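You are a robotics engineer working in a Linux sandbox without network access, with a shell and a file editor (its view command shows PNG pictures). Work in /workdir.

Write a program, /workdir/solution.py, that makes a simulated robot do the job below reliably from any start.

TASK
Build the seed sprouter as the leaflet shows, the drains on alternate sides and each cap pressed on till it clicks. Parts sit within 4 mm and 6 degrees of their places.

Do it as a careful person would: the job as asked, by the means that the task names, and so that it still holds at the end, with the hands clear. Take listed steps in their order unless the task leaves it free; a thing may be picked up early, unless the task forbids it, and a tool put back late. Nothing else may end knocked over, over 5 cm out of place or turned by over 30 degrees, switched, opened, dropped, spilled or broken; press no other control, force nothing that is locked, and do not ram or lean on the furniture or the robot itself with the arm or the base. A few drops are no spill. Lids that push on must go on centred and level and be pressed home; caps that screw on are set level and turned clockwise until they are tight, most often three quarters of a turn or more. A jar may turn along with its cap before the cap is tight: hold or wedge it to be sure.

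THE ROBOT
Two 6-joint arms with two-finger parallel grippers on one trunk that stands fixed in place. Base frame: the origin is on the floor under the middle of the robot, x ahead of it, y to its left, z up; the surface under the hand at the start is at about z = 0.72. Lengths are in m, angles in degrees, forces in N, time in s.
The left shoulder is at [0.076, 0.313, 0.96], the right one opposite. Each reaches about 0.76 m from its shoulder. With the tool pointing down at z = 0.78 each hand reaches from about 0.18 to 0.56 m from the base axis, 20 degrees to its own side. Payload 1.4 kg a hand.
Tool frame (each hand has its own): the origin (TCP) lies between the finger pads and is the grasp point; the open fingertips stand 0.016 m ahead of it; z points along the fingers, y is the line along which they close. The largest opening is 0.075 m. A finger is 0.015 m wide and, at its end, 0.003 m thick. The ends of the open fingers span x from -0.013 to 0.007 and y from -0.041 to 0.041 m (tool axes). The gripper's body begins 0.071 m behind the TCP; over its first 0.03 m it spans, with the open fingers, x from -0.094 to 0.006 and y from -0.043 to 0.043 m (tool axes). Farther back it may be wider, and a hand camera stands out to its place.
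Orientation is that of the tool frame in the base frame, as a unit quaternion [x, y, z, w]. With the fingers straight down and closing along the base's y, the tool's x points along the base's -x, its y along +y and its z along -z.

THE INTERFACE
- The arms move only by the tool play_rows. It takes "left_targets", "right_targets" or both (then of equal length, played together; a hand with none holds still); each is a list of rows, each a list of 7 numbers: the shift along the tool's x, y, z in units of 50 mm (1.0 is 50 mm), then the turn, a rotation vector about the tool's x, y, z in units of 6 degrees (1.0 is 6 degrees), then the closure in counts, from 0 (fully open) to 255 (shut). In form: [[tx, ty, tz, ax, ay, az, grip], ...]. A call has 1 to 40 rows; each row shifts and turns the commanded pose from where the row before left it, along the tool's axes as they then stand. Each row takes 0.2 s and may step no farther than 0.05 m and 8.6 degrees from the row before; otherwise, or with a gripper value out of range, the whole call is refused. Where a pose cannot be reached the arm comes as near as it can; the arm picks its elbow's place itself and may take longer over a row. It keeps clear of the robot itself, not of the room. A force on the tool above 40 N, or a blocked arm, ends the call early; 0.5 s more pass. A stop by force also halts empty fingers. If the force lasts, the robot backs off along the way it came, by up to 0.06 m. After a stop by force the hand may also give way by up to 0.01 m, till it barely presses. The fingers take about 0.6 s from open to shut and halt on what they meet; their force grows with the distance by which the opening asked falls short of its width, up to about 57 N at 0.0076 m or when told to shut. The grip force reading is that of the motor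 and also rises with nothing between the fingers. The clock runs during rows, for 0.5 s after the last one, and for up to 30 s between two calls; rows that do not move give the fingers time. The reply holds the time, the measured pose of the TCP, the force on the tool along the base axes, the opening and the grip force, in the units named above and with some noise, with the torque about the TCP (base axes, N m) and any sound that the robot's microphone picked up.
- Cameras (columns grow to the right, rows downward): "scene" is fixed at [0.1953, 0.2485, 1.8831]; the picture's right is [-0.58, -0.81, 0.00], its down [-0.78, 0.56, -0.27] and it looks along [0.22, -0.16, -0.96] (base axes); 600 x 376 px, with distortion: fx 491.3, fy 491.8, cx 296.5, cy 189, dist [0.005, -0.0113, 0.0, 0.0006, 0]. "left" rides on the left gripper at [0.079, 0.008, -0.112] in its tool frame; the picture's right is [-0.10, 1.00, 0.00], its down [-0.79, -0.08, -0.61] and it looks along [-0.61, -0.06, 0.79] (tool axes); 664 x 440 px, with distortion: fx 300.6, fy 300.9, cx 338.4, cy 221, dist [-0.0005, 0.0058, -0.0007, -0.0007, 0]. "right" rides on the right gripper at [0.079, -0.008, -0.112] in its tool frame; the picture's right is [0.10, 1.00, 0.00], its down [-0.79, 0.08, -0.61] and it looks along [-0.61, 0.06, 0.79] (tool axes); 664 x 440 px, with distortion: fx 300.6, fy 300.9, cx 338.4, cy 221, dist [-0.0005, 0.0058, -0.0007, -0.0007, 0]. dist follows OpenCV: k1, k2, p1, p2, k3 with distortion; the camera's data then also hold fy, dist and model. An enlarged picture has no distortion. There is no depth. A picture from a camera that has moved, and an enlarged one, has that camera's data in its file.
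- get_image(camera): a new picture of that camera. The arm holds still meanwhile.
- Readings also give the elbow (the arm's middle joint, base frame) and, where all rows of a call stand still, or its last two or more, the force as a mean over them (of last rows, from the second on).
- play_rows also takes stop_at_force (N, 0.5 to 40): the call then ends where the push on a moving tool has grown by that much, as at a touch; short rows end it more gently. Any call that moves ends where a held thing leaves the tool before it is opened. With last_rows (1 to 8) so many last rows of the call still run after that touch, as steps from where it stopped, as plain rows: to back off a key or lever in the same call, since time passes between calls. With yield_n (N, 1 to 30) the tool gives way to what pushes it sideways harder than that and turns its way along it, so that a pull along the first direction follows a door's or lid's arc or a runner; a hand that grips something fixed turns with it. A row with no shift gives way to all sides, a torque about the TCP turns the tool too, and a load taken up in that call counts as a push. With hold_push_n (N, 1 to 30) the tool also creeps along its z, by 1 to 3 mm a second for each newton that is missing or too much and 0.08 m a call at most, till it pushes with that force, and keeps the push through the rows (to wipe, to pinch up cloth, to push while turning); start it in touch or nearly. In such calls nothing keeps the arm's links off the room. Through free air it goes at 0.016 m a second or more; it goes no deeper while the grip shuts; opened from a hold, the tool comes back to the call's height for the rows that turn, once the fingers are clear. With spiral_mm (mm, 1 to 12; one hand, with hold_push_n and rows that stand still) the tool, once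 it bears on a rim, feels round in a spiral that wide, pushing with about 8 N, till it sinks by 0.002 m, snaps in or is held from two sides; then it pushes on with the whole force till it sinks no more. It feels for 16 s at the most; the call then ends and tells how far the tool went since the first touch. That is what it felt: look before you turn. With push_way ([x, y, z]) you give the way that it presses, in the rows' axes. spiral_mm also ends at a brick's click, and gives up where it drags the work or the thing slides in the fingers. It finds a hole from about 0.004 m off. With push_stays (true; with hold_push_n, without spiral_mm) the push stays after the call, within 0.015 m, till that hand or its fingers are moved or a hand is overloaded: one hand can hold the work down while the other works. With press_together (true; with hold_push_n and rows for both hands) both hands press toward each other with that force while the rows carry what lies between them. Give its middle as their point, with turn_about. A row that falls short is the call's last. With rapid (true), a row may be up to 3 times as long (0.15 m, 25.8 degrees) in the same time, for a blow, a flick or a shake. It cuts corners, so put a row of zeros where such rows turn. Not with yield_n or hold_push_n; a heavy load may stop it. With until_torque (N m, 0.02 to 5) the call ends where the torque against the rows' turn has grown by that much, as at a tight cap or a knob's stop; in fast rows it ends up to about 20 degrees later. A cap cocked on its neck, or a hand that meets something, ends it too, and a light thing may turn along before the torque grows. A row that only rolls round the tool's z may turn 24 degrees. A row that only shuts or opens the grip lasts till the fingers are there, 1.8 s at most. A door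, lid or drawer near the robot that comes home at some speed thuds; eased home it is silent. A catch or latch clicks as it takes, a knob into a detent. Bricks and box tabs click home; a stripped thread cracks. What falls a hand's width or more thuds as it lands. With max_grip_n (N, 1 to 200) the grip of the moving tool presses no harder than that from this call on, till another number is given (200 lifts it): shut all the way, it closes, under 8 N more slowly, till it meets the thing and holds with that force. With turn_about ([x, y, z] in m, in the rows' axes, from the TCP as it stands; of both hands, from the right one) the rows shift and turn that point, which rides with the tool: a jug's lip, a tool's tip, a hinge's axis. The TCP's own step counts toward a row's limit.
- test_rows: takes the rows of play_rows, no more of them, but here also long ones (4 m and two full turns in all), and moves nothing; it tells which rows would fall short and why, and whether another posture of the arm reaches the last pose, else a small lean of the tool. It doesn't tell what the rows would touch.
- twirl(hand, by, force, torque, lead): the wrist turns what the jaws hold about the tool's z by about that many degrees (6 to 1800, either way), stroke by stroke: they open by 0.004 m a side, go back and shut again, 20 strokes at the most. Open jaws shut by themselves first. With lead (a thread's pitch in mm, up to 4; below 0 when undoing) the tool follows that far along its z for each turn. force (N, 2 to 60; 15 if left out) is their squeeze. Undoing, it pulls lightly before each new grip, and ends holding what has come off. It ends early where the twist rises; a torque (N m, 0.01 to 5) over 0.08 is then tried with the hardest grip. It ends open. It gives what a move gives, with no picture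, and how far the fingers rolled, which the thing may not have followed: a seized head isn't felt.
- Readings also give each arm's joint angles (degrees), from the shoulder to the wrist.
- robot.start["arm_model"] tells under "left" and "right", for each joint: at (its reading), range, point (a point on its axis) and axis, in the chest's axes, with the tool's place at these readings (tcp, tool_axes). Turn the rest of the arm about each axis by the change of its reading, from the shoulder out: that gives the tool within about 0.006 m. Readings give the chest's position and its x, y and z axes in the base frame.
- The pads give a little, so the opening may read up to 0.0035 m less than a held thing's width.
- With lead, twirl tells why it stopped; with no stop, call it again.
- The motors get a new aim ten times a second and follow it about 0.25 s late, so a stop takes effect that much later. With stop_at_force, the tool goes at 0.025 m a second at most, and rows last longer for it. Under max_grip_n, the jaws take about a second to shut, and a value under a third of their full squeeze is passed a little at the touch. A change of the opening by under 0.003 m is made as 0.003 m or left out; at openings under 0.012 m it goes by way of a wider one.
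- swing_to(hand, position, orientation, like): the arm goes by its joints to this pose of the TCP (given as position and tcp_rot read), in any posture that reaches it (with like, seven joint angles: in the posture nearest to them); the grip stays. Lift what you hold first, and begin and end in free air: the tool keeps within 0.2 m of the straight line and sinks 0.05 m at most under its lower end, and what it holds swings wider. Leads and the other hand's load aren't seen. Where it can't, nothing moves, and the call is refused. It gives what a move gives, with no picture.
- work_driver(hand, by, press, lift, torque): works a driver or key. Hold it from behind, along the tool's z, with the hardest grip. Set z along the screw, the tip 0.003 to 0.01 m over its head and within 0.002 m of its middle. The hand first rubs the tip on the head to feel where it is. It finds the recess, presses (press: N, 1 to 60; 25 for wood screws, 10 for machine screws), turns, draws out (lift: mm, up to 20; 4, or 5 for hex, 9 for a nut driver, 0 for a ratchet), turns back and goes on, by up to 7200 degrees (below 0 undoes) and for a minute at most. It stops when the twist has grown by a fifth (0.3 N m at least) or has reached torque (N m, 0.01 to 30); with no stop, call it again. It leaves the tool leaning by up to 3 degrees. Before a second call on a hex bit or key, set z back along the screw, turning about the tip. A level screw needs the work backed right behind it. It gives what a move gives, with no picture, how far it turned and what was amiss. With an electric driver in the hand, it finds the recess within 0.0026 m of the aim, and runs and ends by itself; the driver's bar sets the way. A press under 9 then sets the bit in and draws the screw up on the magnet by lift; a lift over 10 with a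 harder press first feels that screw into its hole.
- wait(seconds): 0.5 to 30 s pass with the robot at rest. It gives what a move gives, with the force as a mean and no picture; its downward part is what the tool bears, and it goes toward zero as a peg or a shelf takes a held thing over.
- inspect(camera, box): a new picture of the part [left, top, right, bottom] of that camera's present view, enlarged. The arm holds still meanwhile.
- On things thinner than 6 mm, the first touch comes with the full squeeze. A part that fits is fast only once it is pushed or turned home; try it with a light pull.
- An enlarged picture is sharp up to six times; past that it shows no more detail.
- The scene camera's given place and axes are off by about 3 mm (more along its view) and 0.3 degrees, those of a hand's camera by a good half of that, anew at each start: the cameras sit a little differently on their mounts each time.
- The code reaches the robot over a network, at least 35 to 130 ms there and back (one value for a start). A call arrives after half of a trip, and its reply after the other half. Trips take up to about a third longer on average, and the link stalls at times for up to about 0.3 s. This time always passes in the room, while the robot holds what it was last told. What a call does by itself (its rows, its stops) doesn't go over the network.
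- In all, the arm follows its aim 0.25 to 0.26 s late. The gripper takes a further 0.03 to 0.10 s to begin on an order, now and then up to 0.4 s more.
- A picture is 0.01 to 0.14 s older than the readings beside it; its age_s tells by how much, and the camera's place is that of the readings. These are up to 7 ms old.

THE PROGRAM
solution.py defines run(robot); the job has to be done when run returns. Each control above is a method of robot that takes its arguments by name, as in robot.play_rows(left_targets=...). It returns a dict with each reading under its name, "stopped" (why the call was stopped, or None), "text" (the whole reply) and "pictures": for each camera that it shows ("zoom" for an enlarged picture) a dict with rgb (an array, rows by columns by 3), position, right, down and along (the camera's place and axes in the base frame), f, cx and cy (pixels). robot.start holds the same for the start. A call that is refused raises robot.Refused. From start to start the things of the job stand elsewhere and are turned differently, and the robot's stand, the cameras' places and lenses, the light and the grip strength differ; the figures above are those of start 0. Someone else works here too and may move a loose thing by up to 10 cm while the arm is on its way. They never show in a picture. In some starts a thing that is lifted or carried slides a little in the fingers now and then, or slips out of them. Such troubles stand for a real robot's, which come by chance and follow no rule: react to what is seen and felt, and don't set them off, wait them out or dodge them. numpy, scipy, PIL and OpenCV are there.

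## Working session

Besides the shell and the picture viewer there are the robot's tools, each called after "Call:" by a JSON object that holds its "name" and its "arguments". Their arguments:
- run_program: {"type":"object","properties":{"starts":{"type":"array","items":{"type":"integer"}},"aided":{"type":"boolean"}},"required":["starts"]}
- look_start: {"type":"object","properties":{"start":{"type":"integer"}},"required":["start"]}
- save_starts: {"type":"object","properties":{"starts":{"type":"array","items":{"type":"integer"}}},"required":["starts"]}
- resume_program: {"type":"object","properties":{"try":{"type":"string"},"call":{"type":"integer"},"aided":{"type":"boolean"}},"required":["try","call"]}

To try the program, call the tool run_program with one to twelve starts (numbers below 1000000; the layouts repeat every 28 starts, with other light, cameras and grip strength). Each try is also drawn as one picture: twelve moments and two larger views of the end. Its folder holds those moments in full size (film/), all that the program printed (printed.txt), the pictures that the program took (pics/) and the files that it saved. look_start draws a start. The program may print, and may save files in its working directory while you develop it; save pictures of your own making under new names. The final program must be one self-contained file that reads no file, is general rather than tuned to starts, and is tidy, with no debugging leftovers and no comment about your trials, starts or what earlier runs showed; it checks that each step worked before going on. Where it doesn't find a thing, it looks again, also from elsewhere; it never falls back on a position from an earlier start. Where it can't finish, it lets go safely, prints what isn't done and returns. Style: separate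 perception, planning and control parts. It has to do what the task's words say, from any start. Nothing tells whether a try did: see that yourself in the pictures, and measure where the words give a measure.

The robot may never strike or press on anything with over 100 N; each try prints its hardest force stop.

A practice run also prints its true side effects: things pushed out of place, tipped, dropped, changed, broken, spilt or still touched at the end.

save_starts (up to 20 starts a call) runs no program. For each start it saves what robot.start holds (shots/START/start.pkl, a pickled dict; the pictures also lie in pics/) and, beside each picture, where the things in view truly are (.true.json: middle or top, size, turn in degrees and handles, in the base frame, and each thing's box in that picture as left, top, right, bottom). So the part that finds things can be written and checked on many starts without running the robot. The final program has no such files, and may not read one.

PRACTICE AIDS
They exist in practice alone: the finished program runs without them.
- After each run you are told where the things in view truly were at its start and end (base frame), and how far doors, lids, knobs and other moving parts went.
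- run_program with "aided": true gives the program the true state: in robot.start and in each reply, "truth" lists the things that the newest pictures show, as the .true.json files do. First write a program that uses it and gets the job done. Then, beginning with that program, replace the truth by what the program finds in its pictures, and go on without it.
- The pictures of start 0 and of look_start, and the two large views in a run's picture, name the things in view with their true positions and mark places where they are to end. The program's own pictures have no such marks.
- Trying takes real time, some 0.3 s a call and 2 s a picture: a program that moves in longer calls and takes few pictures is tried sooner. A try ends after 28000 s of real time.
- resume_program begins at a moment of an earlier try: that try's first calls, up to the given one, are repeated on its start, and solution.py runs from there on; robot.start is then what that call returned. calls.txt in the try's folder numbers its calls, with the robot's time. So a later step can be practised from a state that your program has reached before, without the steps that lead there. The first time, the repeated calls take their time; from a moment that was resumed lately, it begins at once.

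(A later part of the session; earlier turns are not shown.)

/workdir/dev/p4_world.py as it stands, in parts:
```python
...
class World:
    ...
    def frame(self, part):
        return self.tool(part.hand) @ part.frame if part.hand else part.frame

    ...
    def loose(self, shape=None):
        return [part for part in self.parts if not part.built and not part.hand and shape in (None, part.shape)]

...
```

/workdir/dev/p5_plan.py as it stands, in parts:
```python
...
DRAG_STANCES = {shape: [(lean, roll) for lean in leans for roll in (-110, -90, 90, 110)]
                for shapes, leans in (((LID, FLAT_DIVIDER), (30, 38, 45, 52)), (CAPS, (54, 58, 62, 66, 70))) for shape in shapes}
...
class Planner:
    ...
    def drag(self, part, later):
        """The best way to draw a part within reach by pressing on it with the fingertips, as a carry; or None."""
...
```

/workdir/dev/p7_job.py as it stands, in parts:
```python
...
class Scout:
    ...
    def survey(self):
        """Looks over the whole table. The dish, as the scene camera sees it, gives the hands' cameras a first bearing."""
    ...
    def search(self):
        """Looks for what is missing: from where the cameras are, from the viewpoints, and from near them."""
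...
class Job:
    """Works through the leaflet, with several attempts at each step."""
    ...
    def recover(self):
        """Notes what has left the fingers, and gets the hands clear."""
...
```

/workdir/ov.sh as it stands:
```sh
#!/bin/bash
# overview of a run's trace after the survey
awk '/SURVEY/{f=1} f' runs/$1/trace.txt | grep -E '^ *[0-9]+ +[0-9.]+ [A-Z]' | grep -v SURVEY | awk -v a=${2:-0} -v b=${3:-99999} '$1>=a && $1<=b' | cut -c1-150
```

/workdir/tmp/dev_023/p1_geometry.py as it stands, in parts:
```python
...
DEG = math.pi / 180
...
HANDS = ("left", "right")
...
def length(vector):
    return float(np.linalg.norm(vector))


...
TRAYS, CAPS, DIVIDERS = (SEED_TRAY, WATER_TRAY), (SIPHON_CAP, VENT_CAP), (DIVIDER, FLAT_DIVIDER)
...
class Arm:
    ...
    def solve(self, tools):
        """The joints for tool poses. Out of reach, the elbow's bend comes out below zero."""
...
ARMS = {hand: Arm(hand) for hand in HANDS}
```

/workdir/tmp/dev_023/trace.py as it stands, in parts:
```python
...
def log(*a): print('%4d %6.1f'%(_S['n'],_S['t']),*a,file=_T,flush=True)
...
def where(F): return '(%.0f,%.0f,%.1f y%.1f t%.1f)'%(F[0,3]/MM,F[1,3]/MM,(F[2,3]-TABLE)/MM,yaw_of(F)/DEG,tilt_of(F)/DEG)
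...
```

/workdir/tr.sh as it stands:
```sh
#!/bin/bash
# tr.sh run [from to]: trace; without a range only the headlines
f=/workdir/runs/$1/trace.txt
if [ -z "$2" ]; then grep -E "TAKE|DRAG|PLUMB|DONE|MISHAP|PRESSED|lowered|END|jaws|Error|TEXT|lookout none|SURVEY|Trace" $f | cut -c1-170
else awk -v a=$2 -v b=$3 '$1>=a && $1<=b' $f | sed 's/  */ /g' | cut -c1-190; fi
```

```bash
cd /workdir && cat > dev/x_drag.py <<'EOF'
def _xrun(self):
    w,m,H,P=self.world,self.motion,self.handler,self.planner
    self.scout.survey()
    far=lambda p:-min(length((p.frame[:3,3]-ARMS[h].base)[:2]) for h in HANDS)
    todo=[p for p in sorted(w.loose(),key=far) if p.shape in CAPS][:4]
    full=dict(DRAG_STANCES)
    for k,p in enumerate(todo):
        for s in CAPS: DRAG_STANCES[s]=[(l,r) for l,r in full[s] if l>=(62,70,66,62)[k]]
        if p not in w.parts: continue
        c=P.drag(p,[])
        if not c: log('VARIANT none',p.shape.name,where(p.frame)); continue
        try:
            H.drag(p,c); self.scout.search()
            log('VARIANT',p.shape.name,where(p.frame),'->',where(w.parts[-1].frame),'wanted',where(c.seat.frame),'J',np.round(ARMS[c.hand].solve(p.frame@c.grasp)/DEG),self.scout.missing)
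        except Mishap as e:
            self.recover(); self.scout.search()
Job.run=_xrun
EOF
./build.sh dev/x_drag.py; cat build.sh
```

```text
#!/bin/bash
# build.sh [final|extra.py]
cd /workdir/dev
python3 - "$@" <<'P'
import glob,sys
s='\n\n\n'.join(open(f).read().strip('\n') for f in sorted(glob.glob('p[0-9]*_*.py')))+'\n'
if sys.argv[1:]!=['final']:
    for f in sys.argv[1:]: s+='\n\n'+open(f).read()
    s+=open('trace.py').read()
open('/workdir/solution.py','w').write(s); compile(s,'solution.py','exec'); print(len(s.split('\n')),'lines')
PTraceback (most recent call last):
  File "<stdin>", line 4, in <module>
FileNotFoundError: [Errno 2] No such file or directory: 'dev/x_drag.py'
```

Call:
{"name": "run_program", "arguments": {"starts": [24,8,15,19], "aided": true}}

```text
start 24: the program ran to its end; ended at 736 s after 649 calls; force stops 0; side effects: none; picture: runs/025_start24/film.png
truly, at the start (base frame, m): green seed tray middle [0.544, 0.267, 0.741], turned -74.0 degrees; white tray divider middle [0.457, -0.2, 0.739], turned -99.0 degrees; green seed tray middle [0.338, 0.403, 0.741], turned -125.0 degrees; white tray divider middle [0.451, -0.24, 0.739], turned -99.0 degrees; green seed tray middle [0.317, 0.647, 0.741], turned 0.0 degrees; white tray divider middle [0.445, -0.279, 0.739], turned -99.0 degrees; blue water tray middle [0.452, -0.065, 0.741], turned 85.0 degrees; sprouter lid middle [0.683, -0.166, 0.74], turned -130.0 degrees; red siphon cap middle [0.714, 0.6, 0.73], turned 91.0 degrees; red siphon cap middle [0.584, 0.444, 0.73], turned -30.0 degrees; red siphon cap middle [0.651, 0.243, 0.73], turned -88.0 degrees; red siphon cap middle [0.296, 0.158, 0.73], turned 8.0 degrees; yellow vent cap middle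 [0.508, 0.533, 0.728], turned -116.0 degrees; froth sieve middle [0.447, -0.4, 0.734], turned -90.0 degrees; juicer lid middle [0.472, -0.532, 0.768], turned 90.0 degrees; feed hopper middle [0.567, -0.4, 0.741], turned -90.0 degrees
truly, at the end (base frame, m): green seed tray middle [0.472, 0.1, 0.78], turned -90.0 degrees; white tray divider middle [0.471, 0.099, 0.851], turned -90.0 degrees; green seed tray middle [0.471, 0.099, 0.815], turned 90.0 degrees; white tray divider middle [0.472, 0.1, 0.816], turned -90.0 degrees; green seed tray middle [0.47, 0.099, 0.85], turned -90.0 degrees; white tray divider middle [0.472, 0.1, 0.781], turned -90.0 degrees; blue water tray middle [0.47, 0.099, 0.885], turned 90.0 degrees; sprouter lid middle [0.683, -0.166, 0.74], turned -130.0 degrees; red siphon cap middle [0.714, 0.6, 0.73], turned 91.0 degrees; red siphon cap middle [0.47, 0.066, 0.85], turned -119.0 degrees; yellow vent cap middle [0.508, 0.533, 0.728], turned -116.0 degrees; froth sieve middle [0.447, -0.4, 0.734], turned -90.0 degrees; divider holder middle [0.451, -0.239, 0.728], turned -99.0 degrees; juicer lid middle [0.472, -0.532, 0.768], turned 90.0 degrees; feed hopper middle [0.567, -0.4, 0.741], turned -90.0 degrees; white drip dish middle [0.472, 0.1, 0.743], turned -90.0 degrees
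no siphon cap is within reach
no siphon cap is within reach
no siphon cap is within reach
no siphon cap is within reach
no siphon cap is within reach
no siphon cap is within reach
no siphon cap is within reach
no siphon cap is within reach
no siphon cap is within reach
no siphon cap is within reach
no siphon cap is within reach
no siphon cap is within reach
no siphon cap is within reach
no siphon cap is within reach
Not done: siphon cap, lid, vent cap

start 8: the program ran to its end; ended at 815 s after 695 calls; force stops 0; side effects: none; picture: runs/025_start8/film.png
truly, at the start (base frame, m): green seed tray middle [0.432, 0.176, 0.741], turned -175.0 degrees; white tray divider middle [0.342, -0.242, 0.739], turned -111.0 degrees; green seed tray middle [0.408, 0.332, 0.741], turned -87.0 degrees; white tray divider middle [0.327, -0.279, 0.739], turned -111.0 degrees; green seed tray middle [0.341, 0.508, 0.741], turned 38.0 degrees; white tray divider middle [0.313, -0.316, 0.739], turned -111.0 degrees; blue water tray middle [0.494, -0.177, 0.741], turned 177.0 degrees; sprouter lid middle [0.613, -0.356, 0.74], turned 166.0 degrees; red siphon cap middle [0.542, 0.327, 0.73], turned -175.0 degrees; red siphon cap middle [0.758, 0.289, 0.73], turned -35.0 degrees; red siphon cap middle [0.599, 0.108, 0.73], turned 141.0 degrees; red siphon cap middle [0.598, 0.411, 0.73], turned -74.0 degrees; yellow vent cap middle [0.53, 0.377, 0.728], turned 44.0 degrees; white drip dish middle [0.422, 0.0, 0.743], turned -90.0 degrees; divider holder middle [0.327, -0.279, 0.728], turned -111.0 degrees
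truly, at the end (base frame, m): green seed tray middle [0.423, 0.0, 0.815], turned 90.0 degrees; green seed tray middle [0.423, -0.001, 0.78], turned -90.0 degrees; green seed tray middle [0.423, 0.0, 0.85], turned -90.0 degrees; blue water tray middle [0.423, 0.001, 0.885], turned 90.0 degrees; sprouter lid middle [0.423, 0.0, 0.919], turned 180.0 degrees; red siphon cap middle [0.423, 0.034, 0.885], turned -19.0 degrees; red siphon cap middle [0.424, 0.033, 0.815], turned 80.0 degrees; yellow vent cap middle [0.423, 0.0, 0.938], turned -16.0 degrees; divider holder middle [0.328, -0.279, 0.728], turned -112.0 degrees; froth sieve middle [0.397, -0.5, 0.734], turned -90.0 degrees; feed hopper middle [0.517, -0.5, 0.741], turned -90.0 degrees; juicer lid middle [0.422, -0.632, 0.768], turned 90.0 degrees; white drip dish middle [0.422, 0.0, 0.743], turned -90.0 degrees
The sprouter is built.

start 15: the program ran to its end; ended at 873 s after 807 calls; force stops 0; side effects: none; picture: runs/025_start15/film.png
truly, at the start (base frame, m): green seed tray middle [0.436, 0.218, 0.741], turned -100.0 degrees; white tray divider middle [0.383, -0.278, 0.739], turned -60.0 degrees; green seed tray middle [0.472, 0.38, 0.741], turned -95.0 degrees; white tray divider middle [0.403, -0.313, 0.739], turned -60.0 degrees; green seed tray middle [0.492, 0.546, 0.741], turned -178.0 degrees; white tray divider middle [0.423, -0.348, 0.739], turned -60.0 degrees; blue water tray middle [0.364, -0.124, 0.741], turned 178.0 degrees; sprouter lid middle [0.677, -0.276, 0.74], turned -81.0 degrees; red siphon cap middle [0.663, 0.26, 0.73], turned 73.0 degrees; red siphon cap middle [0.654, 0.302, 0.73], turned 8.0 degrees; red siphon cap middle [0.69, 0.173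, 0.73], turned 18.0 degrees; red siphon cap middle [0.73, 0.544, 0.73], turned 114.0 degrees; yellow vent cap middle [0.586, 0.315, 0.728], turned 17.0 degrees; white drip dish middle [0.472, 0.05, 0.743], turned -90.0 degrees; divider holder middle [0.403, -0.313, 0.728], turned -60.0 degrees
truly, at the end (base frame, m): green seed tray middle [0.472, 0.049, 0.78], turned -89.0 degrees; green seed tray middle [0.473, 0.05, 0.85], turned -89.0 degrees; green seed tray middle [0.473, 0.05, 0.815], turned 91.0 degrees; white tray divider middle [0.473, 0.05, 0.851], turned -89.0 degrees; blue water tray middle [0.473, 0.05, 0.885], turned 91.0 degrees; sprouter lid middle [0.473, 0.05, 0.919], turned 1.0 degrees; red siphon cap middle [0.474, 0.017, 0.85], turned 18.0 degrees; yellow vent cap middle [0.473, 0.05, 0.938], turned -12.0 degrees; divider holder middle [0.402, -0.313, 0.728], turned -60.0 degrees; froth sieve middle [0.447, -0.45, 0.734], turned -90.0 degrees; juicer lid middle [0.472, -0.582, 0.768], turned 90.0 degrees; feed hopper middle [0.567, -0.45, 0.741], turned -90.0 degrees; white drip dish middle [0.472, 0.048, 0.743], turned -89.0 degrees
the siphon cap is not where it was
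the siphon cap is not where it was
the siphon cap does not go in
The sprouter is built.

start 19: the program ran to its end; ended at 886 s after 768 calls; force stops 0; side effects: none; picture: runs/025_start19/film.png
truly, at the start (base frame, m): green seed tray middle [0.346, 0.258, 0.741], turned 93.0 degrees; white tray divider middle [0.443, -0.176, 0.739], turned -110.0 degrees; green seed tray middle [0.452, 0.449, 0.741], turned -98.0 degrees; white tray divider middle [0.429, -0.214, 0.739], turned -110.0 degrees; green seed tray middle [0.403, 0.639, 0.741], turned -172.0 degrees; white tray divider middle [0.416, -0.251, 0.739], turned -110.0 degrees; blue water tray middle [0.404, -0.053, 0.741], turned -97.0 degrees; sprouter lid middle [0.59, -0.096, 0.74], turned -174.0 degrees; red siphon cap middle [0.724, 0.378, 0.73], turned -51.0 degrees; red siphon cap middle [0.635, 0.184, 0.73], turned -169.0 degrees; red siphon cap middle [0.642, 0.296, 0.73], turned 84.0 degrees; red siphon cap middle [0.34, 0.444, 0.73], turned 151.0 degrees; juicer lid middle [0.422, -0.532, 0.768], turned 90.0 degrees; froth sieve middle [0.397, -0.4, 0.734], turned -90.0 degrees; feed hopper middle [0.517, -0.4, 0.741], turned -90.0 degrees; white drip dish middle [0.422, 0.1, 0.743], turned -90.0 degrees
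truly, at the end (base frame, m): green seed tray middle [0.423, 0.1, 0.815], turned 90.0 degrees; white tray divider middle [0.424, 0.099, 0.851], turned -90.0 degrees; green seed tray middle [0.422, 0.1, 0.78], turned -90.0 degrees; green seed tray middle [0.423, 0.099, 0.85], turned -90.0 degrees; blue water tray middle [0.423, 0.099, 0.885], turned 90.0 degrees; sprouter lid middle [0.422, 0.1, 0.919], turned 180.0 degrees; red siphon cap middle [0.423, 0.132, 0.885], turned -50.0 degrees; yellow vent cap middle [0.422, 0.1, 0.938], turned 138.0 degrees; froth sieve middle [0.397, -0.4, 0.734], turned -90.0 degrees; divider holder middle [0.429, -0.215, 0.728], turned -110.0 degrees; juicer lid middle [0.422, -0.532, 0.768], turned 90.0 degrees; feed hopper middle [0.517, -0.4, 0.741], turned -90.0 degrees; white drip dish middle [0.422, 0.1, 0.743], turned -90.0 degrees; grey pulp cup middle [0.402, -0.665, 0.767], turned -90.0 degrees; juicer bowl middle [0.583, -0.582, 0.751], turned -90.0 degrees
the divider does not sit right
the divider cannot be made out
the divider cannot be made out
the divider cannot be made out
The sprouter is built.
```

```bash
cd /workdir && ./build.sh x_drag.py && tail -3 dev/x_drag.py && grep -c _xrun solution.py; ./ov.sh 025_start19 | grep -B4 -A22 "does not sit"
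```

```text
2552 lines
        except Mishap as e:
            self.recover(); self.scout.search()
Job.run=_xrun
2
 396  436.1 DONE seed tray rel [0.2 0.1 0.3|-0.0 0.1 0.0] at (423,101,109.0 y-89.9 t0.1)
 396  436.1 TAKE divider (443,-175,7.9 y70.2 t0.0) right lean 38 cost 2.8 
 408  454.4 ADD divider (443,-176,7.9 y70.1 t0.0) err [0 1 0] true t0
 409  456.5 INSTALL divider on (423,101,109.0 y-89.9 t0.1)
 467  518.1 MISHAP the divider does not sit right
 467  518.1 TAKE divider (414,103,118.6 y90.1 t2.7) left lean 10 cost 1.5 
 474  530.6 FORGET divider (413,102,119.0 y89.9 t2.8)
 474  530.6 MISHAP the divider cannot be made out
 478  530.6 ADD divider (423,101,120.4 y-90.1 t0.4) err [-1  0  0] true t3
 478  530.6 TAKE divider (422,101,121.1 y-90.1 t1.1) left lean 20 cost 1.4 
 483  539.6 FORGET divider (422,100,121.2 y-90.1 t2.9)
 483  539.6 MISHAP the divider cannot be made out
 487  539.6 ADD divider (423,99,121.0 y-90.1 t6.3) err [-1 -1  1] true t3
 487  539.6 TAKE divider (422,99,121.3 y-90.1 t6.3) left lean 38 cost 2.8 
 492  549.5 FORGET divider (423,98,120.6 y-90.1 t6.4)
 492  549.5 MISHAP the divider cannot be made out
 495  549.5 ADD divider (423,96,120.1 y-90.0 t11.7) err [-1 -2  0] true t3
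 495  549.5 TAKE divider (423,96,120.1 y-90.0 t11.7) left lean 0 cost 2.3 
 507  567.8 INSTALL divider on (423,101,108.6 y-90.0 t0.1)
 541  602.0 DONE divider rel [0.3 0.1 -0.0|1.8 0.0 -0.2] at (428,96,120.7 y-89.3 t1.6)
 541  602.0 TAKE siphon cap (634,185,-0.0 y0.0 t0.0) left lean 30 cost 2.8 
 552  619.3 INSTALL siphon cap on (427,96,109.7 y-89.1 t0.1)
 591  658.8 DONE siphon cap rel [0.0 0.0 0.0|0.0 0.0 0.0] at (418,63,121.3 y-15.1 t0.7)
 591  658.8 TAKE water tray (404,-53,0.1 y-97.1 t0.0) left lean 0 cost 4.2 
 604  684.2 INSTALL water tray on (418,96,110.0 y-90.1 t0.7)
 627  717.0 DONE water tray rel [-0.0 -0.7 -0.6|0.1 -0.2 0.1] at (419,99,144.1 y90.3 t0.4)
 627  717.0 TAKE siphon cap (724,379,-0.0 y0.0 t0.0) left lean 49 cost 5.1 
```

Call:
{"name": "run_program", "arguments": {"starts": [24,8,15,19], "aided": true}}

```text
start 24: the program ran to its end; ended at 85 s after 88 calls; force stops 0; side effects: none; picture: runs/026_start24/film.png
truly, at the start (base frame, m): green seed tray middle [0.544, 0.267, 0.741], turned -74.0 degrees; white tray divider middle [0.457, -0.2, 0.739], turned -99.0 degrees; green seed tray middle [0.338, 0.403, 0.741], turned -125.0 degrees; white tray divider middle [0.451, -0.24, 0.739], turned -99.0 degrees; green seed tray middle [0.317, 0.647, 0.741], turned 0.0 degrees; white tray divider middle [0.445, -0.279, 0.739], turned -99.0 degrees; blue water tray middle [0.452, -0.065, 0.741], turned 85.0 degrees; sprouter lid middle [0.683, -0.166, 0.74], turned -130.0 degrees; red siphon cap middle [0.714, 0.6, 0.73], turned 91.0 degrees; red siphon cap middle [0.584, 0.444, 0.73], turned -30.0 degrees; red siphon cap middle [0.651, 0.243, 0.73], turned -88.0 degrees; red siphon cap middle [0.296, 0.158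, 0.73], turned 8.0 degrees; yellow vent cap middle [0.508, 0.533, 0.728], turned -116.0 degrees; froth sieve middle [0.447, -0.4, 0.734], turned -90.0 degrees; juicer lid middle [0.472, -0.532, 0.768], turned 90.0 degrees; feed hopper middle [0.567, -0.4, 0.741], turned -90.0 degrees
truly, at the end (base frame, m): green seed tray middle [0.544, 0.267, 0.741], turned -74.0 degrees; white tray divider middle [0.457, -0.2, 0.739], turned -99.0 degrees; green seed tray middle [0.338, 0.403, 0.741], turned -125.0 degrees; white tray divider middle [0.451, -0.24, 0.739], turned -99.0 degrees; green seed tray middle [0.317, 0.647, 0.741], turned 0.0 degrees; white tray divider middle [0.445, -0.279, 0.739], turned -99.0 degrees; blue water tray middle [0.452, -0.065, 0.741], turned 85.0 degrees; sprouter lid middle [0.683, -0.166, 0.74], turned -130.0 degrees; red siphon cap middle [0.699, 0.592, 0.73], turned 86.0 degrees; red siphon cap middle [0.55, 0.467, 0.73], turned -30.0 degrees; red siphon cap middle [0.651, 0.243, 0.73], turned -88.0 degrees; red siphon cap middle [0.296, 0.158, 0.73], turned 8.0 degrees; yellow vent cap middle [0.508, 0.533, 0.728], turned -116.0 degrees; froth sieve middle [0.447, -0.4, 0.734], turned -90.0 degrees; utensil crock middle [0.852, 0.54, 0.8], turned 90.0 degrees; divider holder middle [0.451, -0.24, 0.728], turned -99.0 degrees

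start 8: the program ran to its end; ended at 64 s after 76 calls; force stops 0; side effects: none; picture: runs/026_start8/film.png
truly, at the start (base frame, m): green seed tray middle [0.432, 0.176, 0.741], turned -175.0 degrees; white tray divider middle [0.342, -0.242, 0.739], turned -111.0 degrees; green seed tray middle [0.408, 0.332, 0.741], turned -87.0 degrees; white tray divider middle [0.327, -0.279, 0.739], turned -111.0 degrees; green seed tray middle [0.341, 0.508, 0.741], turned 38.0 degrees; white tray divider middle [0.313, -0.316, 0.739], turned -111.0 degrees; blue water tray middle [0.494, -0.177, 0.741], turned 177.0 degrees; sprouter lid middle [0.613, -0.356, 0.74], turned 166.0 degrees; red siphon cap middle [0.542, 0.327, 0.73], turned -175.0 degrees; red siphon cap middle [0.758, 0.289, 0.73], turned -35.0 degrees; red siphon cap middle [0.599, 0.108, 0.73], turned 141.0 degrees; red siphon cap middle [0.598, 0.411, 0.73], turned -74.0 degrees; yellow vent cap middle [0.53, 0.377, 0.728], turned 44.0 degrees; white drip dish middle [0.422, 0.0, 0.743], turned -90.0 degrees; divider holder middle [0.327, -0.279, 0.728], turned -111.0 degrees
truly, at the end (base frame, m): green seed tray middle [0.432, 0.176, 0.741], turned -175.0 degrees; white tray divider middle [0.342, -0.242, 0.739], turned -111.0 degrees; green seed tray middle [0.408, 0.332, 0.741], turned -87.0 degrees; white tray divider middle [0.327, -0.279, 0.739], turned -111.0 degrees; green seed tray middle [0.341, 0.508, 0.741], turned 38.0 degrees; white tray divider middle [0.313, -0.316, 0.739], turned -111.0 degrees; blue water tray middle [0.494, -0.177, 0.741], turned 177.0 degrees; sprouter lid middle [0.613, -0.356, 0.74], turned 166.0 degrees; red siphon cap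 middle [0.718, 0.29, 0.73], turned -34.0 degrees; red siphon cap middle [0.599, 0.108, 0.73], turned 141.0 degrees; red siphon cap middle [0.598, 0.411, 0.73], turned -74.0 degrees; utensil crock middle [0.802, 0.44, 0.8], turned 90.0 degrees; divider holder middle [0.327, -0.279, 0.728], turned -111.0 degrees; sprouter leaflet middle [0.755, -0.024, 0.853], turned -91.0 degrees; froth sieve middle [0.397, -0.5, 0.734], turned -90.0 degrees; feed hopper middle [0.517, -0.5, 0.741], turned -90.0 degrees

start 15: the program ran to its end; ended at 70 s after 82 calls; force stops 0; side effects: none; picture: runs/026_start15/film.png
truly, at the start (base frame, m): green seed tray middle [0.436, 0.218, 0.741], turned -100.0 degrees; white tray divider middle [0.383, -0.278, 0.739], turned -60.0 degrees; green seed tray middle [0.472, 0.38, 0.741], turned -95.0 degrees; white tray divider middle [0.403, -0.313, 0.739], turned -60.0 degrees; green seed tray middle [0.492, 0.546, 0.741], turned -178.0 degrees; white tray divider middle [0.423, -0.348, 0.739], turned -60.0 degrees; blue water tray middle [0.364, -0.124, 0.741], turned 178.0 degrees; sprouter lid middle [0.677, -0.276, 0.74], turned -81.0 degrees; red siphon cap middle [0.663, 0.26, 0.73], turned 73.0 degrees; red siphon cap middle [0.654, 0.302, 0.73], turned 8.0 degrees; red siphon cap middle [0.69, 0.173, 0.73], turned 18.0 degrees; red siphon cap middle [0.73, 0.544, 0.73], turned 114.0 degrees; yellow vent cap middle [0.586, 0.315, 0.728], turned 17.0 degrees; white drip dish middle [0.472, 0.05, 0.743], turned -90.0 degrees; divider holder middle [0.403, -0.313, 0.728], turned -60.0 degrees
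truly, at the end (base frame, m): green seed tray middle [0.436, 0.218, 0.741], turned -100.0 degrees; white tray divider middle [0.383, -0.278, 0.739], turned -60.0 degrees; green seed tray middle [0.472, 0.38, 0.741], turned -95.0 degrees; white tray divider middle [0.403, -0.313, 0.739], turned -60.0 degrees; green seed tray middle [0.492, 0.546, 0.741], turned -178.0 degrees; white tray divider middle [0.423, -0.348, 0.739], turned -60.0 degrees; blue water tray middle [0.364, -0.124, 0.741], turned 178.0 degrees; sprouter lid middle [0.677, -0.276, 0.74], turned -81.0 degrees; red siphon cap middle [0.663, 0.26, 0.73], turned 73.0 degrees; red siphon cap middle [0.654, 0.302, 0.73], turned 8.0 degrees; red siphon cap middle [0.69, 0.173, 0.73], turned 18.0 degrees; red siphon cap middle [0.689, 0.531, 0.73], turned 114.0 degrees; yellow vent cap middle [0.586, 0.315, 0.728], turned 17.0 degrees; utensil crock middle [0.852, 0.49, 0.8], turned 90.0 degrees; divider holder middle [0.403, -0.313, 0.728], turned -60.0 degrees; froth sieve middle [0.447, -0.45, 0.734], turned -90.0 degrees

start 19: the program ran to its end; ended at 102 s after 109 calls; force stops 0; side effects: none; picture: runs/026_start19/film.png
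truly, at the start (base frame, m): green seed tray middle [0.346, 0.258, 0.741], turned 93.0 degrees; white tray divider middle [0.443, -0.176, 0.739], turned -110.0 degrees; green seed tray middle [0.452, 0.449, 0.741], turned -98.0 degrees; white tray divider middle [0.429, -0.214, 0.739], turned -110.0 degrees; green seed tray middle [0.403, 0.639, 0.741], turned -172.0 degrees; white tray divider middle [0.416, -0.251, 0.739], turned -110.0 degrees; blue water tray middle [0.404, -0.053, 0.741], turned -97.0 degrees; sprouter lid middle [0.59, -0.096, 0.74], turned -174.0 degrees; red siphon cap middle [0.724, 0.378, 0.73], turned -51.0 degrees; red siphon cap middle [0.635, 0.184, 0.73], turned -169.0 degrees; red siphon cap middle [0.642, 0.296, 0.73], turned 84.0 degrees; red siphon cap middle [0.34, 0.444, 0.73], turned 151.0 degrees; juicer lid middle [0.422, -0.532, 0.768], turned 90.0 degrees; froth sieve middle [0.397, -0.4, 0.734], turned -90.0 degrees; feed hopper middle [0.517, -0.4, 0.741], turned -90.0 degrees; white drip dish middle [0.422, 0.1, 0.743], turned -90.0 degrees
truly, at the end (base frame, m): green seed tray middle [0.346, 0.258, 0.741], turned 93.0 degrees; white tray divider middle [0.443, -0.176, 0.739], turned -110.0 degrees; green seed tray middle [0.452, 0.449, 0.741], turned -98.0 degrees; white tray divider middle [0.429, -0.214, 0.739], turned -110.0 degrees; green seed tray middle [0.403, 0.639, 0.741], turned -172.0 degrees; white tray divider middle [0.416, -0.251, 0.739], turned -110.0 degrees; blue water tray middle [0.404, -0.053, 0.741], turned -97.0 degrees; sprouter lid middle [0.59, -0.096, 0.74], turned -174.0 degrees; red siphon cap middle [0.722, 0.377, 0.73], turned -50.0 degrees; red siphon cap middle [0.617, 0.188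, 0.729], turned -107.0 degrees; red siphon cap middle [0.643, 0.296, 0.73], turned 85.0 degrees; red siphon cap middle [0.34, 0.444, 0.73], turned 151.0 degrees; yellow vent cap middle [0.651, 0.469, 0.728], turned -160.0 degrees; white drip dish middle [0.422, 0.1, 0.743], turned -90.0 degrees; froth sieve middle [0.397, -0.4, 0.734], turned -90.0 degrees; divider holder middle [0.429, -0.214, 0.728], turned -110.0 degrees
```

```bash
cd /workdir && for s in 24 8 15 19; do echo == $s; grep -E "DRAG|VARIANT|MISHAP" runs/026_start$s/trace.txt | cut -c1-200; done; ./tr.sh 026_start24 62 72 | grep -v "loosen\| fit "; ./tr.sh 026_start19 62 109 | grep -v "loosen\| fit "
```

```text
== 24
  60   45.6 DRAG siphon cap (716,599,-0.0 y0.0 t0.0) left lean 66 cost 5.0 to (675,580,-0.0 y0.0 t0.0)
  74   64.3 VARIANT siphon cap (716,599,-0.0 y0.0 t0.0) -> (700,592,0.0 y0.0 t0.0) wanted (675,580,-0.0 y0.0 t0.0) J [20. 85. 39. -9. -4. 88.] []
  74   64.3 VARIANT none siphon cap (652,243,-0.0 y0.0 t0.0)
  74   64.3 DRAG siphon cap (585,444,-0.0 y-0.0 t0.0) left lean 66 cost 6.4 to (548,470,-0.0 y-0.0 t0.0)
  88   84.9 VARIANT siphon cap (586,444,-0.0 y-0.0 t0.0) -> (551,468,-0.0 y-0.0 t0.0) wanted (548,470,-0.0 y-0.0 t0.0) J [ 22.  60. 104. -50.   6. -87.] []
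  88   84.9 VARIANT none vent cap (510,533,-0.0 y0.0 t0.0)
== 8
  64   46.5 DRAG siphon cap (762,288,-0.0 y-0.0 t0.0) left lean 62 cost 3.8 to (717,289,-0.0 y-0.0 t0.0)
  76   64.1 VARIANT siphon cap (763,288,-0.0 y-0.0 t0.0) -> (723,288,0.0 y0.0 t0.0) wanted (717,289,-0.0 y-0.0 t0.0) J [-6. 79. 47. -8. -4. 88.] []
  76   64.1 VARIANT none siphon cap (602,106,-0.0 y-0.0 t0.0)
  76   64.1 VARIANT none siphon cap (601,410,-0.0 y-0.0 t0.0)
  76   64.1 VARIANT none siphon cap (546,327,-0.0 y-0.0 t0.0)
== 15
  66   50.2 DRAG siphon cap (730,544,0.0 y-0.0 t0.0) left lean 62 cost 4.4 to (687,528,0.0 y-0.0 t0.0)
  82   66.9 VARIANT siphon cap (729,544,-0.0 y-0.0 t0.0) -> (405,-313,-0.0 y120.1 t0.0) wanted (687,528,0.0 y-0.0 t0.0) J [15. 81. 41. -5. -4. 88.] []
  82   66.9 VARIANT none siphon cap (690,173,-0.0 y0.0 t0.0)
  82   66.9 VARIANT none siphon cap (662,260,-0.0 y0.0 t0.0)
  82   66.9 VARIANT none siphon cap (654,302,-0.0 y0.0 t0.0)
== 19
  65   47.1 DRAG siphon cap (724,379,-0.0 y-0.0 t0.0) left lean 62 cost 3.9 to (679,373,-0.0 y-0.0 t0.0)
  80   65.1 VARIANT siphon cap (724,379,0.0 y-0.0 t0.0) -> (722,379,0.0 y0.0 t0.0) wanted (679,373,-0.0 y-0.0 t0.0) J [ 12.  72.  63. -17.   4. -88.] []
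  80   65.1 VARIANT none vent cap (650,470,-0.0 y-0.0 t0.0)
  80   65.1 DRAG siphon cap (635,185,-0.0 y-0.0 t0.0) left lean 66 cost 5.2 to (566,199,-0.0 y-0.0 t0.0)
  95   80.4 VARIANT siphon cap (635,185,-0.0 y-0.0 t0.0) -> (624,187,9.4 y169.6 t87.7) wanted (566,199,-0.0 y-0.0 t0.0) J [ -5.  64.  92. -42.   6. -88.] []
  95   80.4 DRAG siphon cap (641,297,0.0 y0.0 t0.0) left lean 62 cost 3.8 to (596,297,0.0 y0.0 t0.0)
 109  101.3 VARIANT siphon cap (641,297,0.0 y0.0 t0.0) -> (643,298,0.0 y-0.0 t0.0) wanted (596,297,0.0 y0.0 t0.0) J [ -6.  61.  93. -35.  -5.  87.] []
 63 53.2 play l 7 d=7.6 g255 (715.9 599.2 90.0) F [2.1, 0.7, 0.2] o=0.0 
 65 55.5 play l 8 d=46.3 g255 (714.3 597.2 44.8) F [-0.5, -0.6, 1.6] o=0.0 
 66 55.5 vague siphon cap 1.0
 67 57.4 play l 6 d=20.4 g255 (714.2 596.7 22.1) F [-5.0, -1.9, 3.2] o=0.0 
 68 57.4 inch [-0. -0. -7.2] lag 0.0
 69 58.5 play l 2 d=7.2 g255 (714.4 597.8 15.6) F [-5.3, -2.1, 2.4] o=0.0 
 70 59.8 play l 4 d=18.8 g255 (714.3 597.6 13.9) F [1.1, -0.5, 3.5] o=0.0 
 70 59.8 pushed 3.0 F [ 1.1 -0.5 3.5] drift [-0.1 -0.2 -1.7|-0.0 0.3 -0.3]
 71 61.9 play l 7 d=49.8 g255 (662.2 574.2 -1.9) F [5.1, 1.5, -4.3] o=0.0 
 71 61.9 pushed 3.0 F [ 5.1 1.5 -4.3] drift [-7.2 -2.3 -17.5|-1.1 3.4 -0.6]
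 72 64.3 play l 9 d=69.1 g255 (662.0 574.7 66.6) F [2.8, 1.4, -1.4] o=0.0 
 72 64.3 FORGET siphon cap (716,599,-0.0 y0.0 t0.0)
 65 47.1 SURVEY missing [] errors [array([-0.1, 0.6, -0.1, 0.4, -0.5, 0.4]), array([ 0.2, 0.9, -0.2, -2.2, 0.6, 0.6])]
 65 47.1 DRAG siphon cap (724,379,-0.0 y-0.0 t0.0) left lean 62 cost 3.9 to (679,373,-0.0 y-0.0 t0.0)
 66 52.5 play l 20 d=433.1 g255 (714.0 378.2 101.3) F [-0.7, -0.1, 1.1] o=0.0 
 70 55.2 play l 8 d=43.4 g255 (715.6 379.2 57.3) F [-4.3, -0.3, 2.6] o=0.0 
 71 55.2 vague siphon cap 1.0
 72 56.9 play l 5 d=17.8 g255 (713.1 382.0 40.2) F [-2.8, -0.6, 1.9] o=0.0 
 73 58.6 play l 6 d=2.2 g255 (715.7 379.6 40.8) F [-3.1, -0.9, 1.4] o=0.0 
 74 58.6 inch [ -0. -0. -10.7] lag 0.0
 75 59.8 play l 2 d=10.7 g255 (717.0 379.3 31.8) F [-4.0, -0.1, 2.7] o=0.0 
 76 60.9 play l 3 d=16.5 g255 (716.9 378.9 30.4) F [-4.6, -0.2, 5.1] o=0.0 
 76 60.9 pushed 3.0 F [-4.6 -0.2 5.1] drift [-0.1 -0.4 -1.4|-0.1 0.2 0.1]
 77 62.9 play l 7 d=49.3 g255 (659.4 370.7 13.0) F [0.8, -0.5, -1.2] o=0.0 
 77 62.9 pushed 3.0 F [ 0.8 -0.5 -1.2] drift [-8.6 -2.5 -18.8|-0.5 3.6 0.1]
 78 65.1 play l 8 d=67.1 g255 (659.9 369.7 80.9) F [2.4, 1.2, -2.4] o=0.0 
 78 65.1 FORGET siphon cap (724,379,0.0 y-0.0 t0.0)
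 80 65.1 ADD siphon cap (721,379,0.0 y0.0 t0.0) err [-1 2 0] true t0
 80 65.1 VARIANT siphon cap (724,379,0.0 y-0.0 t0.0) -> (722,379,0.0 y0.0 t0.0) wanted (679,373,-0.0 y-0.0 t0.0) J [ 12. 72. 63. -17. 4. -88.] []
 80 65.1 VARIANT none vent cap (650,470,-0.0 y-0.0 t0.0)
 80 65.1 DRAG siphon cap (635,185,-0.0 y-0.0 t0.0) left lean 66 cost 5.2 to (566,199,-0.0 y-0.0 t0.0)
 81 68.5 play l 8 d=187.2 g255 (624.6 189.0 102.7) F [2.6, -0.3, -1.9] o=0.0 
 85 71.2 play l 8 d=44.5 g255 (623.9 185.2 60.9) F [-2.0, 0.5, 2.7] o=0.0 
 86 71.2 vague siphon cap 1.0
 87 73.2 play l 6 d=22.9 g255 (624.5 188.0 37.8) F [-1.5, 0.0, 2.6] o=0.0 
 88 73.2 inch [-0. -0. -9.1] lag 0.0
 89 74.3 play l 2 d=9.1 g255 (625.0 188.3 30.4) F [-1.7, -1.1, 3.1] o=0.0 
 90 75.6 play l 4 d=16.2 g255 (624.1 188.5 29.1) F [0.8, -1.0, 2.9] o=0.0 
 90 75.6 pushed 3.0 F [ 0.8 -1. 2.9] drift [-0.9 0.2 -1.3|0.1 -0.1 0.0]
 91 78.2 play l 10 d=76.5 g255 (541.6 205.1 11.9) F [0.9, -0.1, -1.4] o=0.0 
 91 78.2 pushed 3.0 F [ 0.9 -0.1 -1.4] drift [-8.0 1.7 -18.5|0.7 3.7 0.3]
 92 80.4 play l 8 d=66.5 g255 (541.2 204.7 81.8) F [1.3, 0.6, -2.7] o=0.0 
 92 80.4 FORGET siphon cap (635,185,-0.0 y-0.0 t0.0)
 95 80.4 ADD siphon cap (624,187,9.5 y168.9 t89.1) err [-2 1 1] true t87
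 95 80.4 VARIANT siphon cap (635,185,-0.0 y-0.0 t0.0) -> (624,187,9.4 y169.6 t87.7) wanted (566,199,-0.0 y-0.0 t0.0) J [ -5. 64. 92. -42. 6. -88.] []
 95 80.4 DRAG siphon cap (641,297,0.0 y0.0 t0.0) left lean 62 cost 3.8 to (596,297,0.0 y0.0 t0.0)
 96 90.2 play l 37 d=83.4 g255 (631.9 294.9 101.6) F [-2.0, 0.9, 2.6] o=0.0 
 100 92.8 play l 8 d=44.1 g255 (631.6 295.6 57.7) F [-1.2, 0.3, 1.7] o=0.0 
 101 92.8 vague siphon cap 1.0
 102 94.8 play l 6 d=19.6 g255 (630.2 294.4 37.3) F [-2.1, 0.9, 2.1] o=0.0 
 103 94.8 inch [-0. -0. -8.5] lag 0.0
 104 96.0 play l 2 d=8.5 g255 (631.5 294.5 30.1) F [-2.6, -0.1, 3.1] o=0.0 
 105 97.1 play l 3 d=16.1 g255 (630.8 294.4 28.9) F [0.7, -0.7, 4.7] o=0.0 
 105 97.1 pushed 3.0 F [ 0.7 -0.7 4.7] drift [-0.7 -0.1 -1.2|-0.1 0.1 -0.0]
 106 99.1 play l 7 d=49.3 g255 (574.0 295.0 11.7) F [1.1, -0.6, -1.8] o=0.0 
 106 99.1 pushed 3.0 F [ 1.1 -0.6 -1.8] drift [-8.0 0.1 -18.4|0.2 3.6 -0.3]
 107 101.3 play l 8 d=66.1 g255 (577.5 297.0 80.7) F [0.0, -0.6, -2.1] o=0.0 
 107 101.3 FORGET siphon cap (641,297,0.0 y0.0 t0.0)
 109 101.3 ADD siphon cap (643,298,0.0 y-0.0 t0.0) err [0 2 0] true t0
 109 101.3 VARIANT siphon cap (641,297,0.0 y0.0 t0.0) -> (643,298,0.0 y-0.0 t0.0) wanted (596,297,0.0 y0.0 t0.0) J [ -6. 61. 93. -35. -5. 87.] []
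 109 101.3 END stack 
 109 101.3 END cpu 16
```

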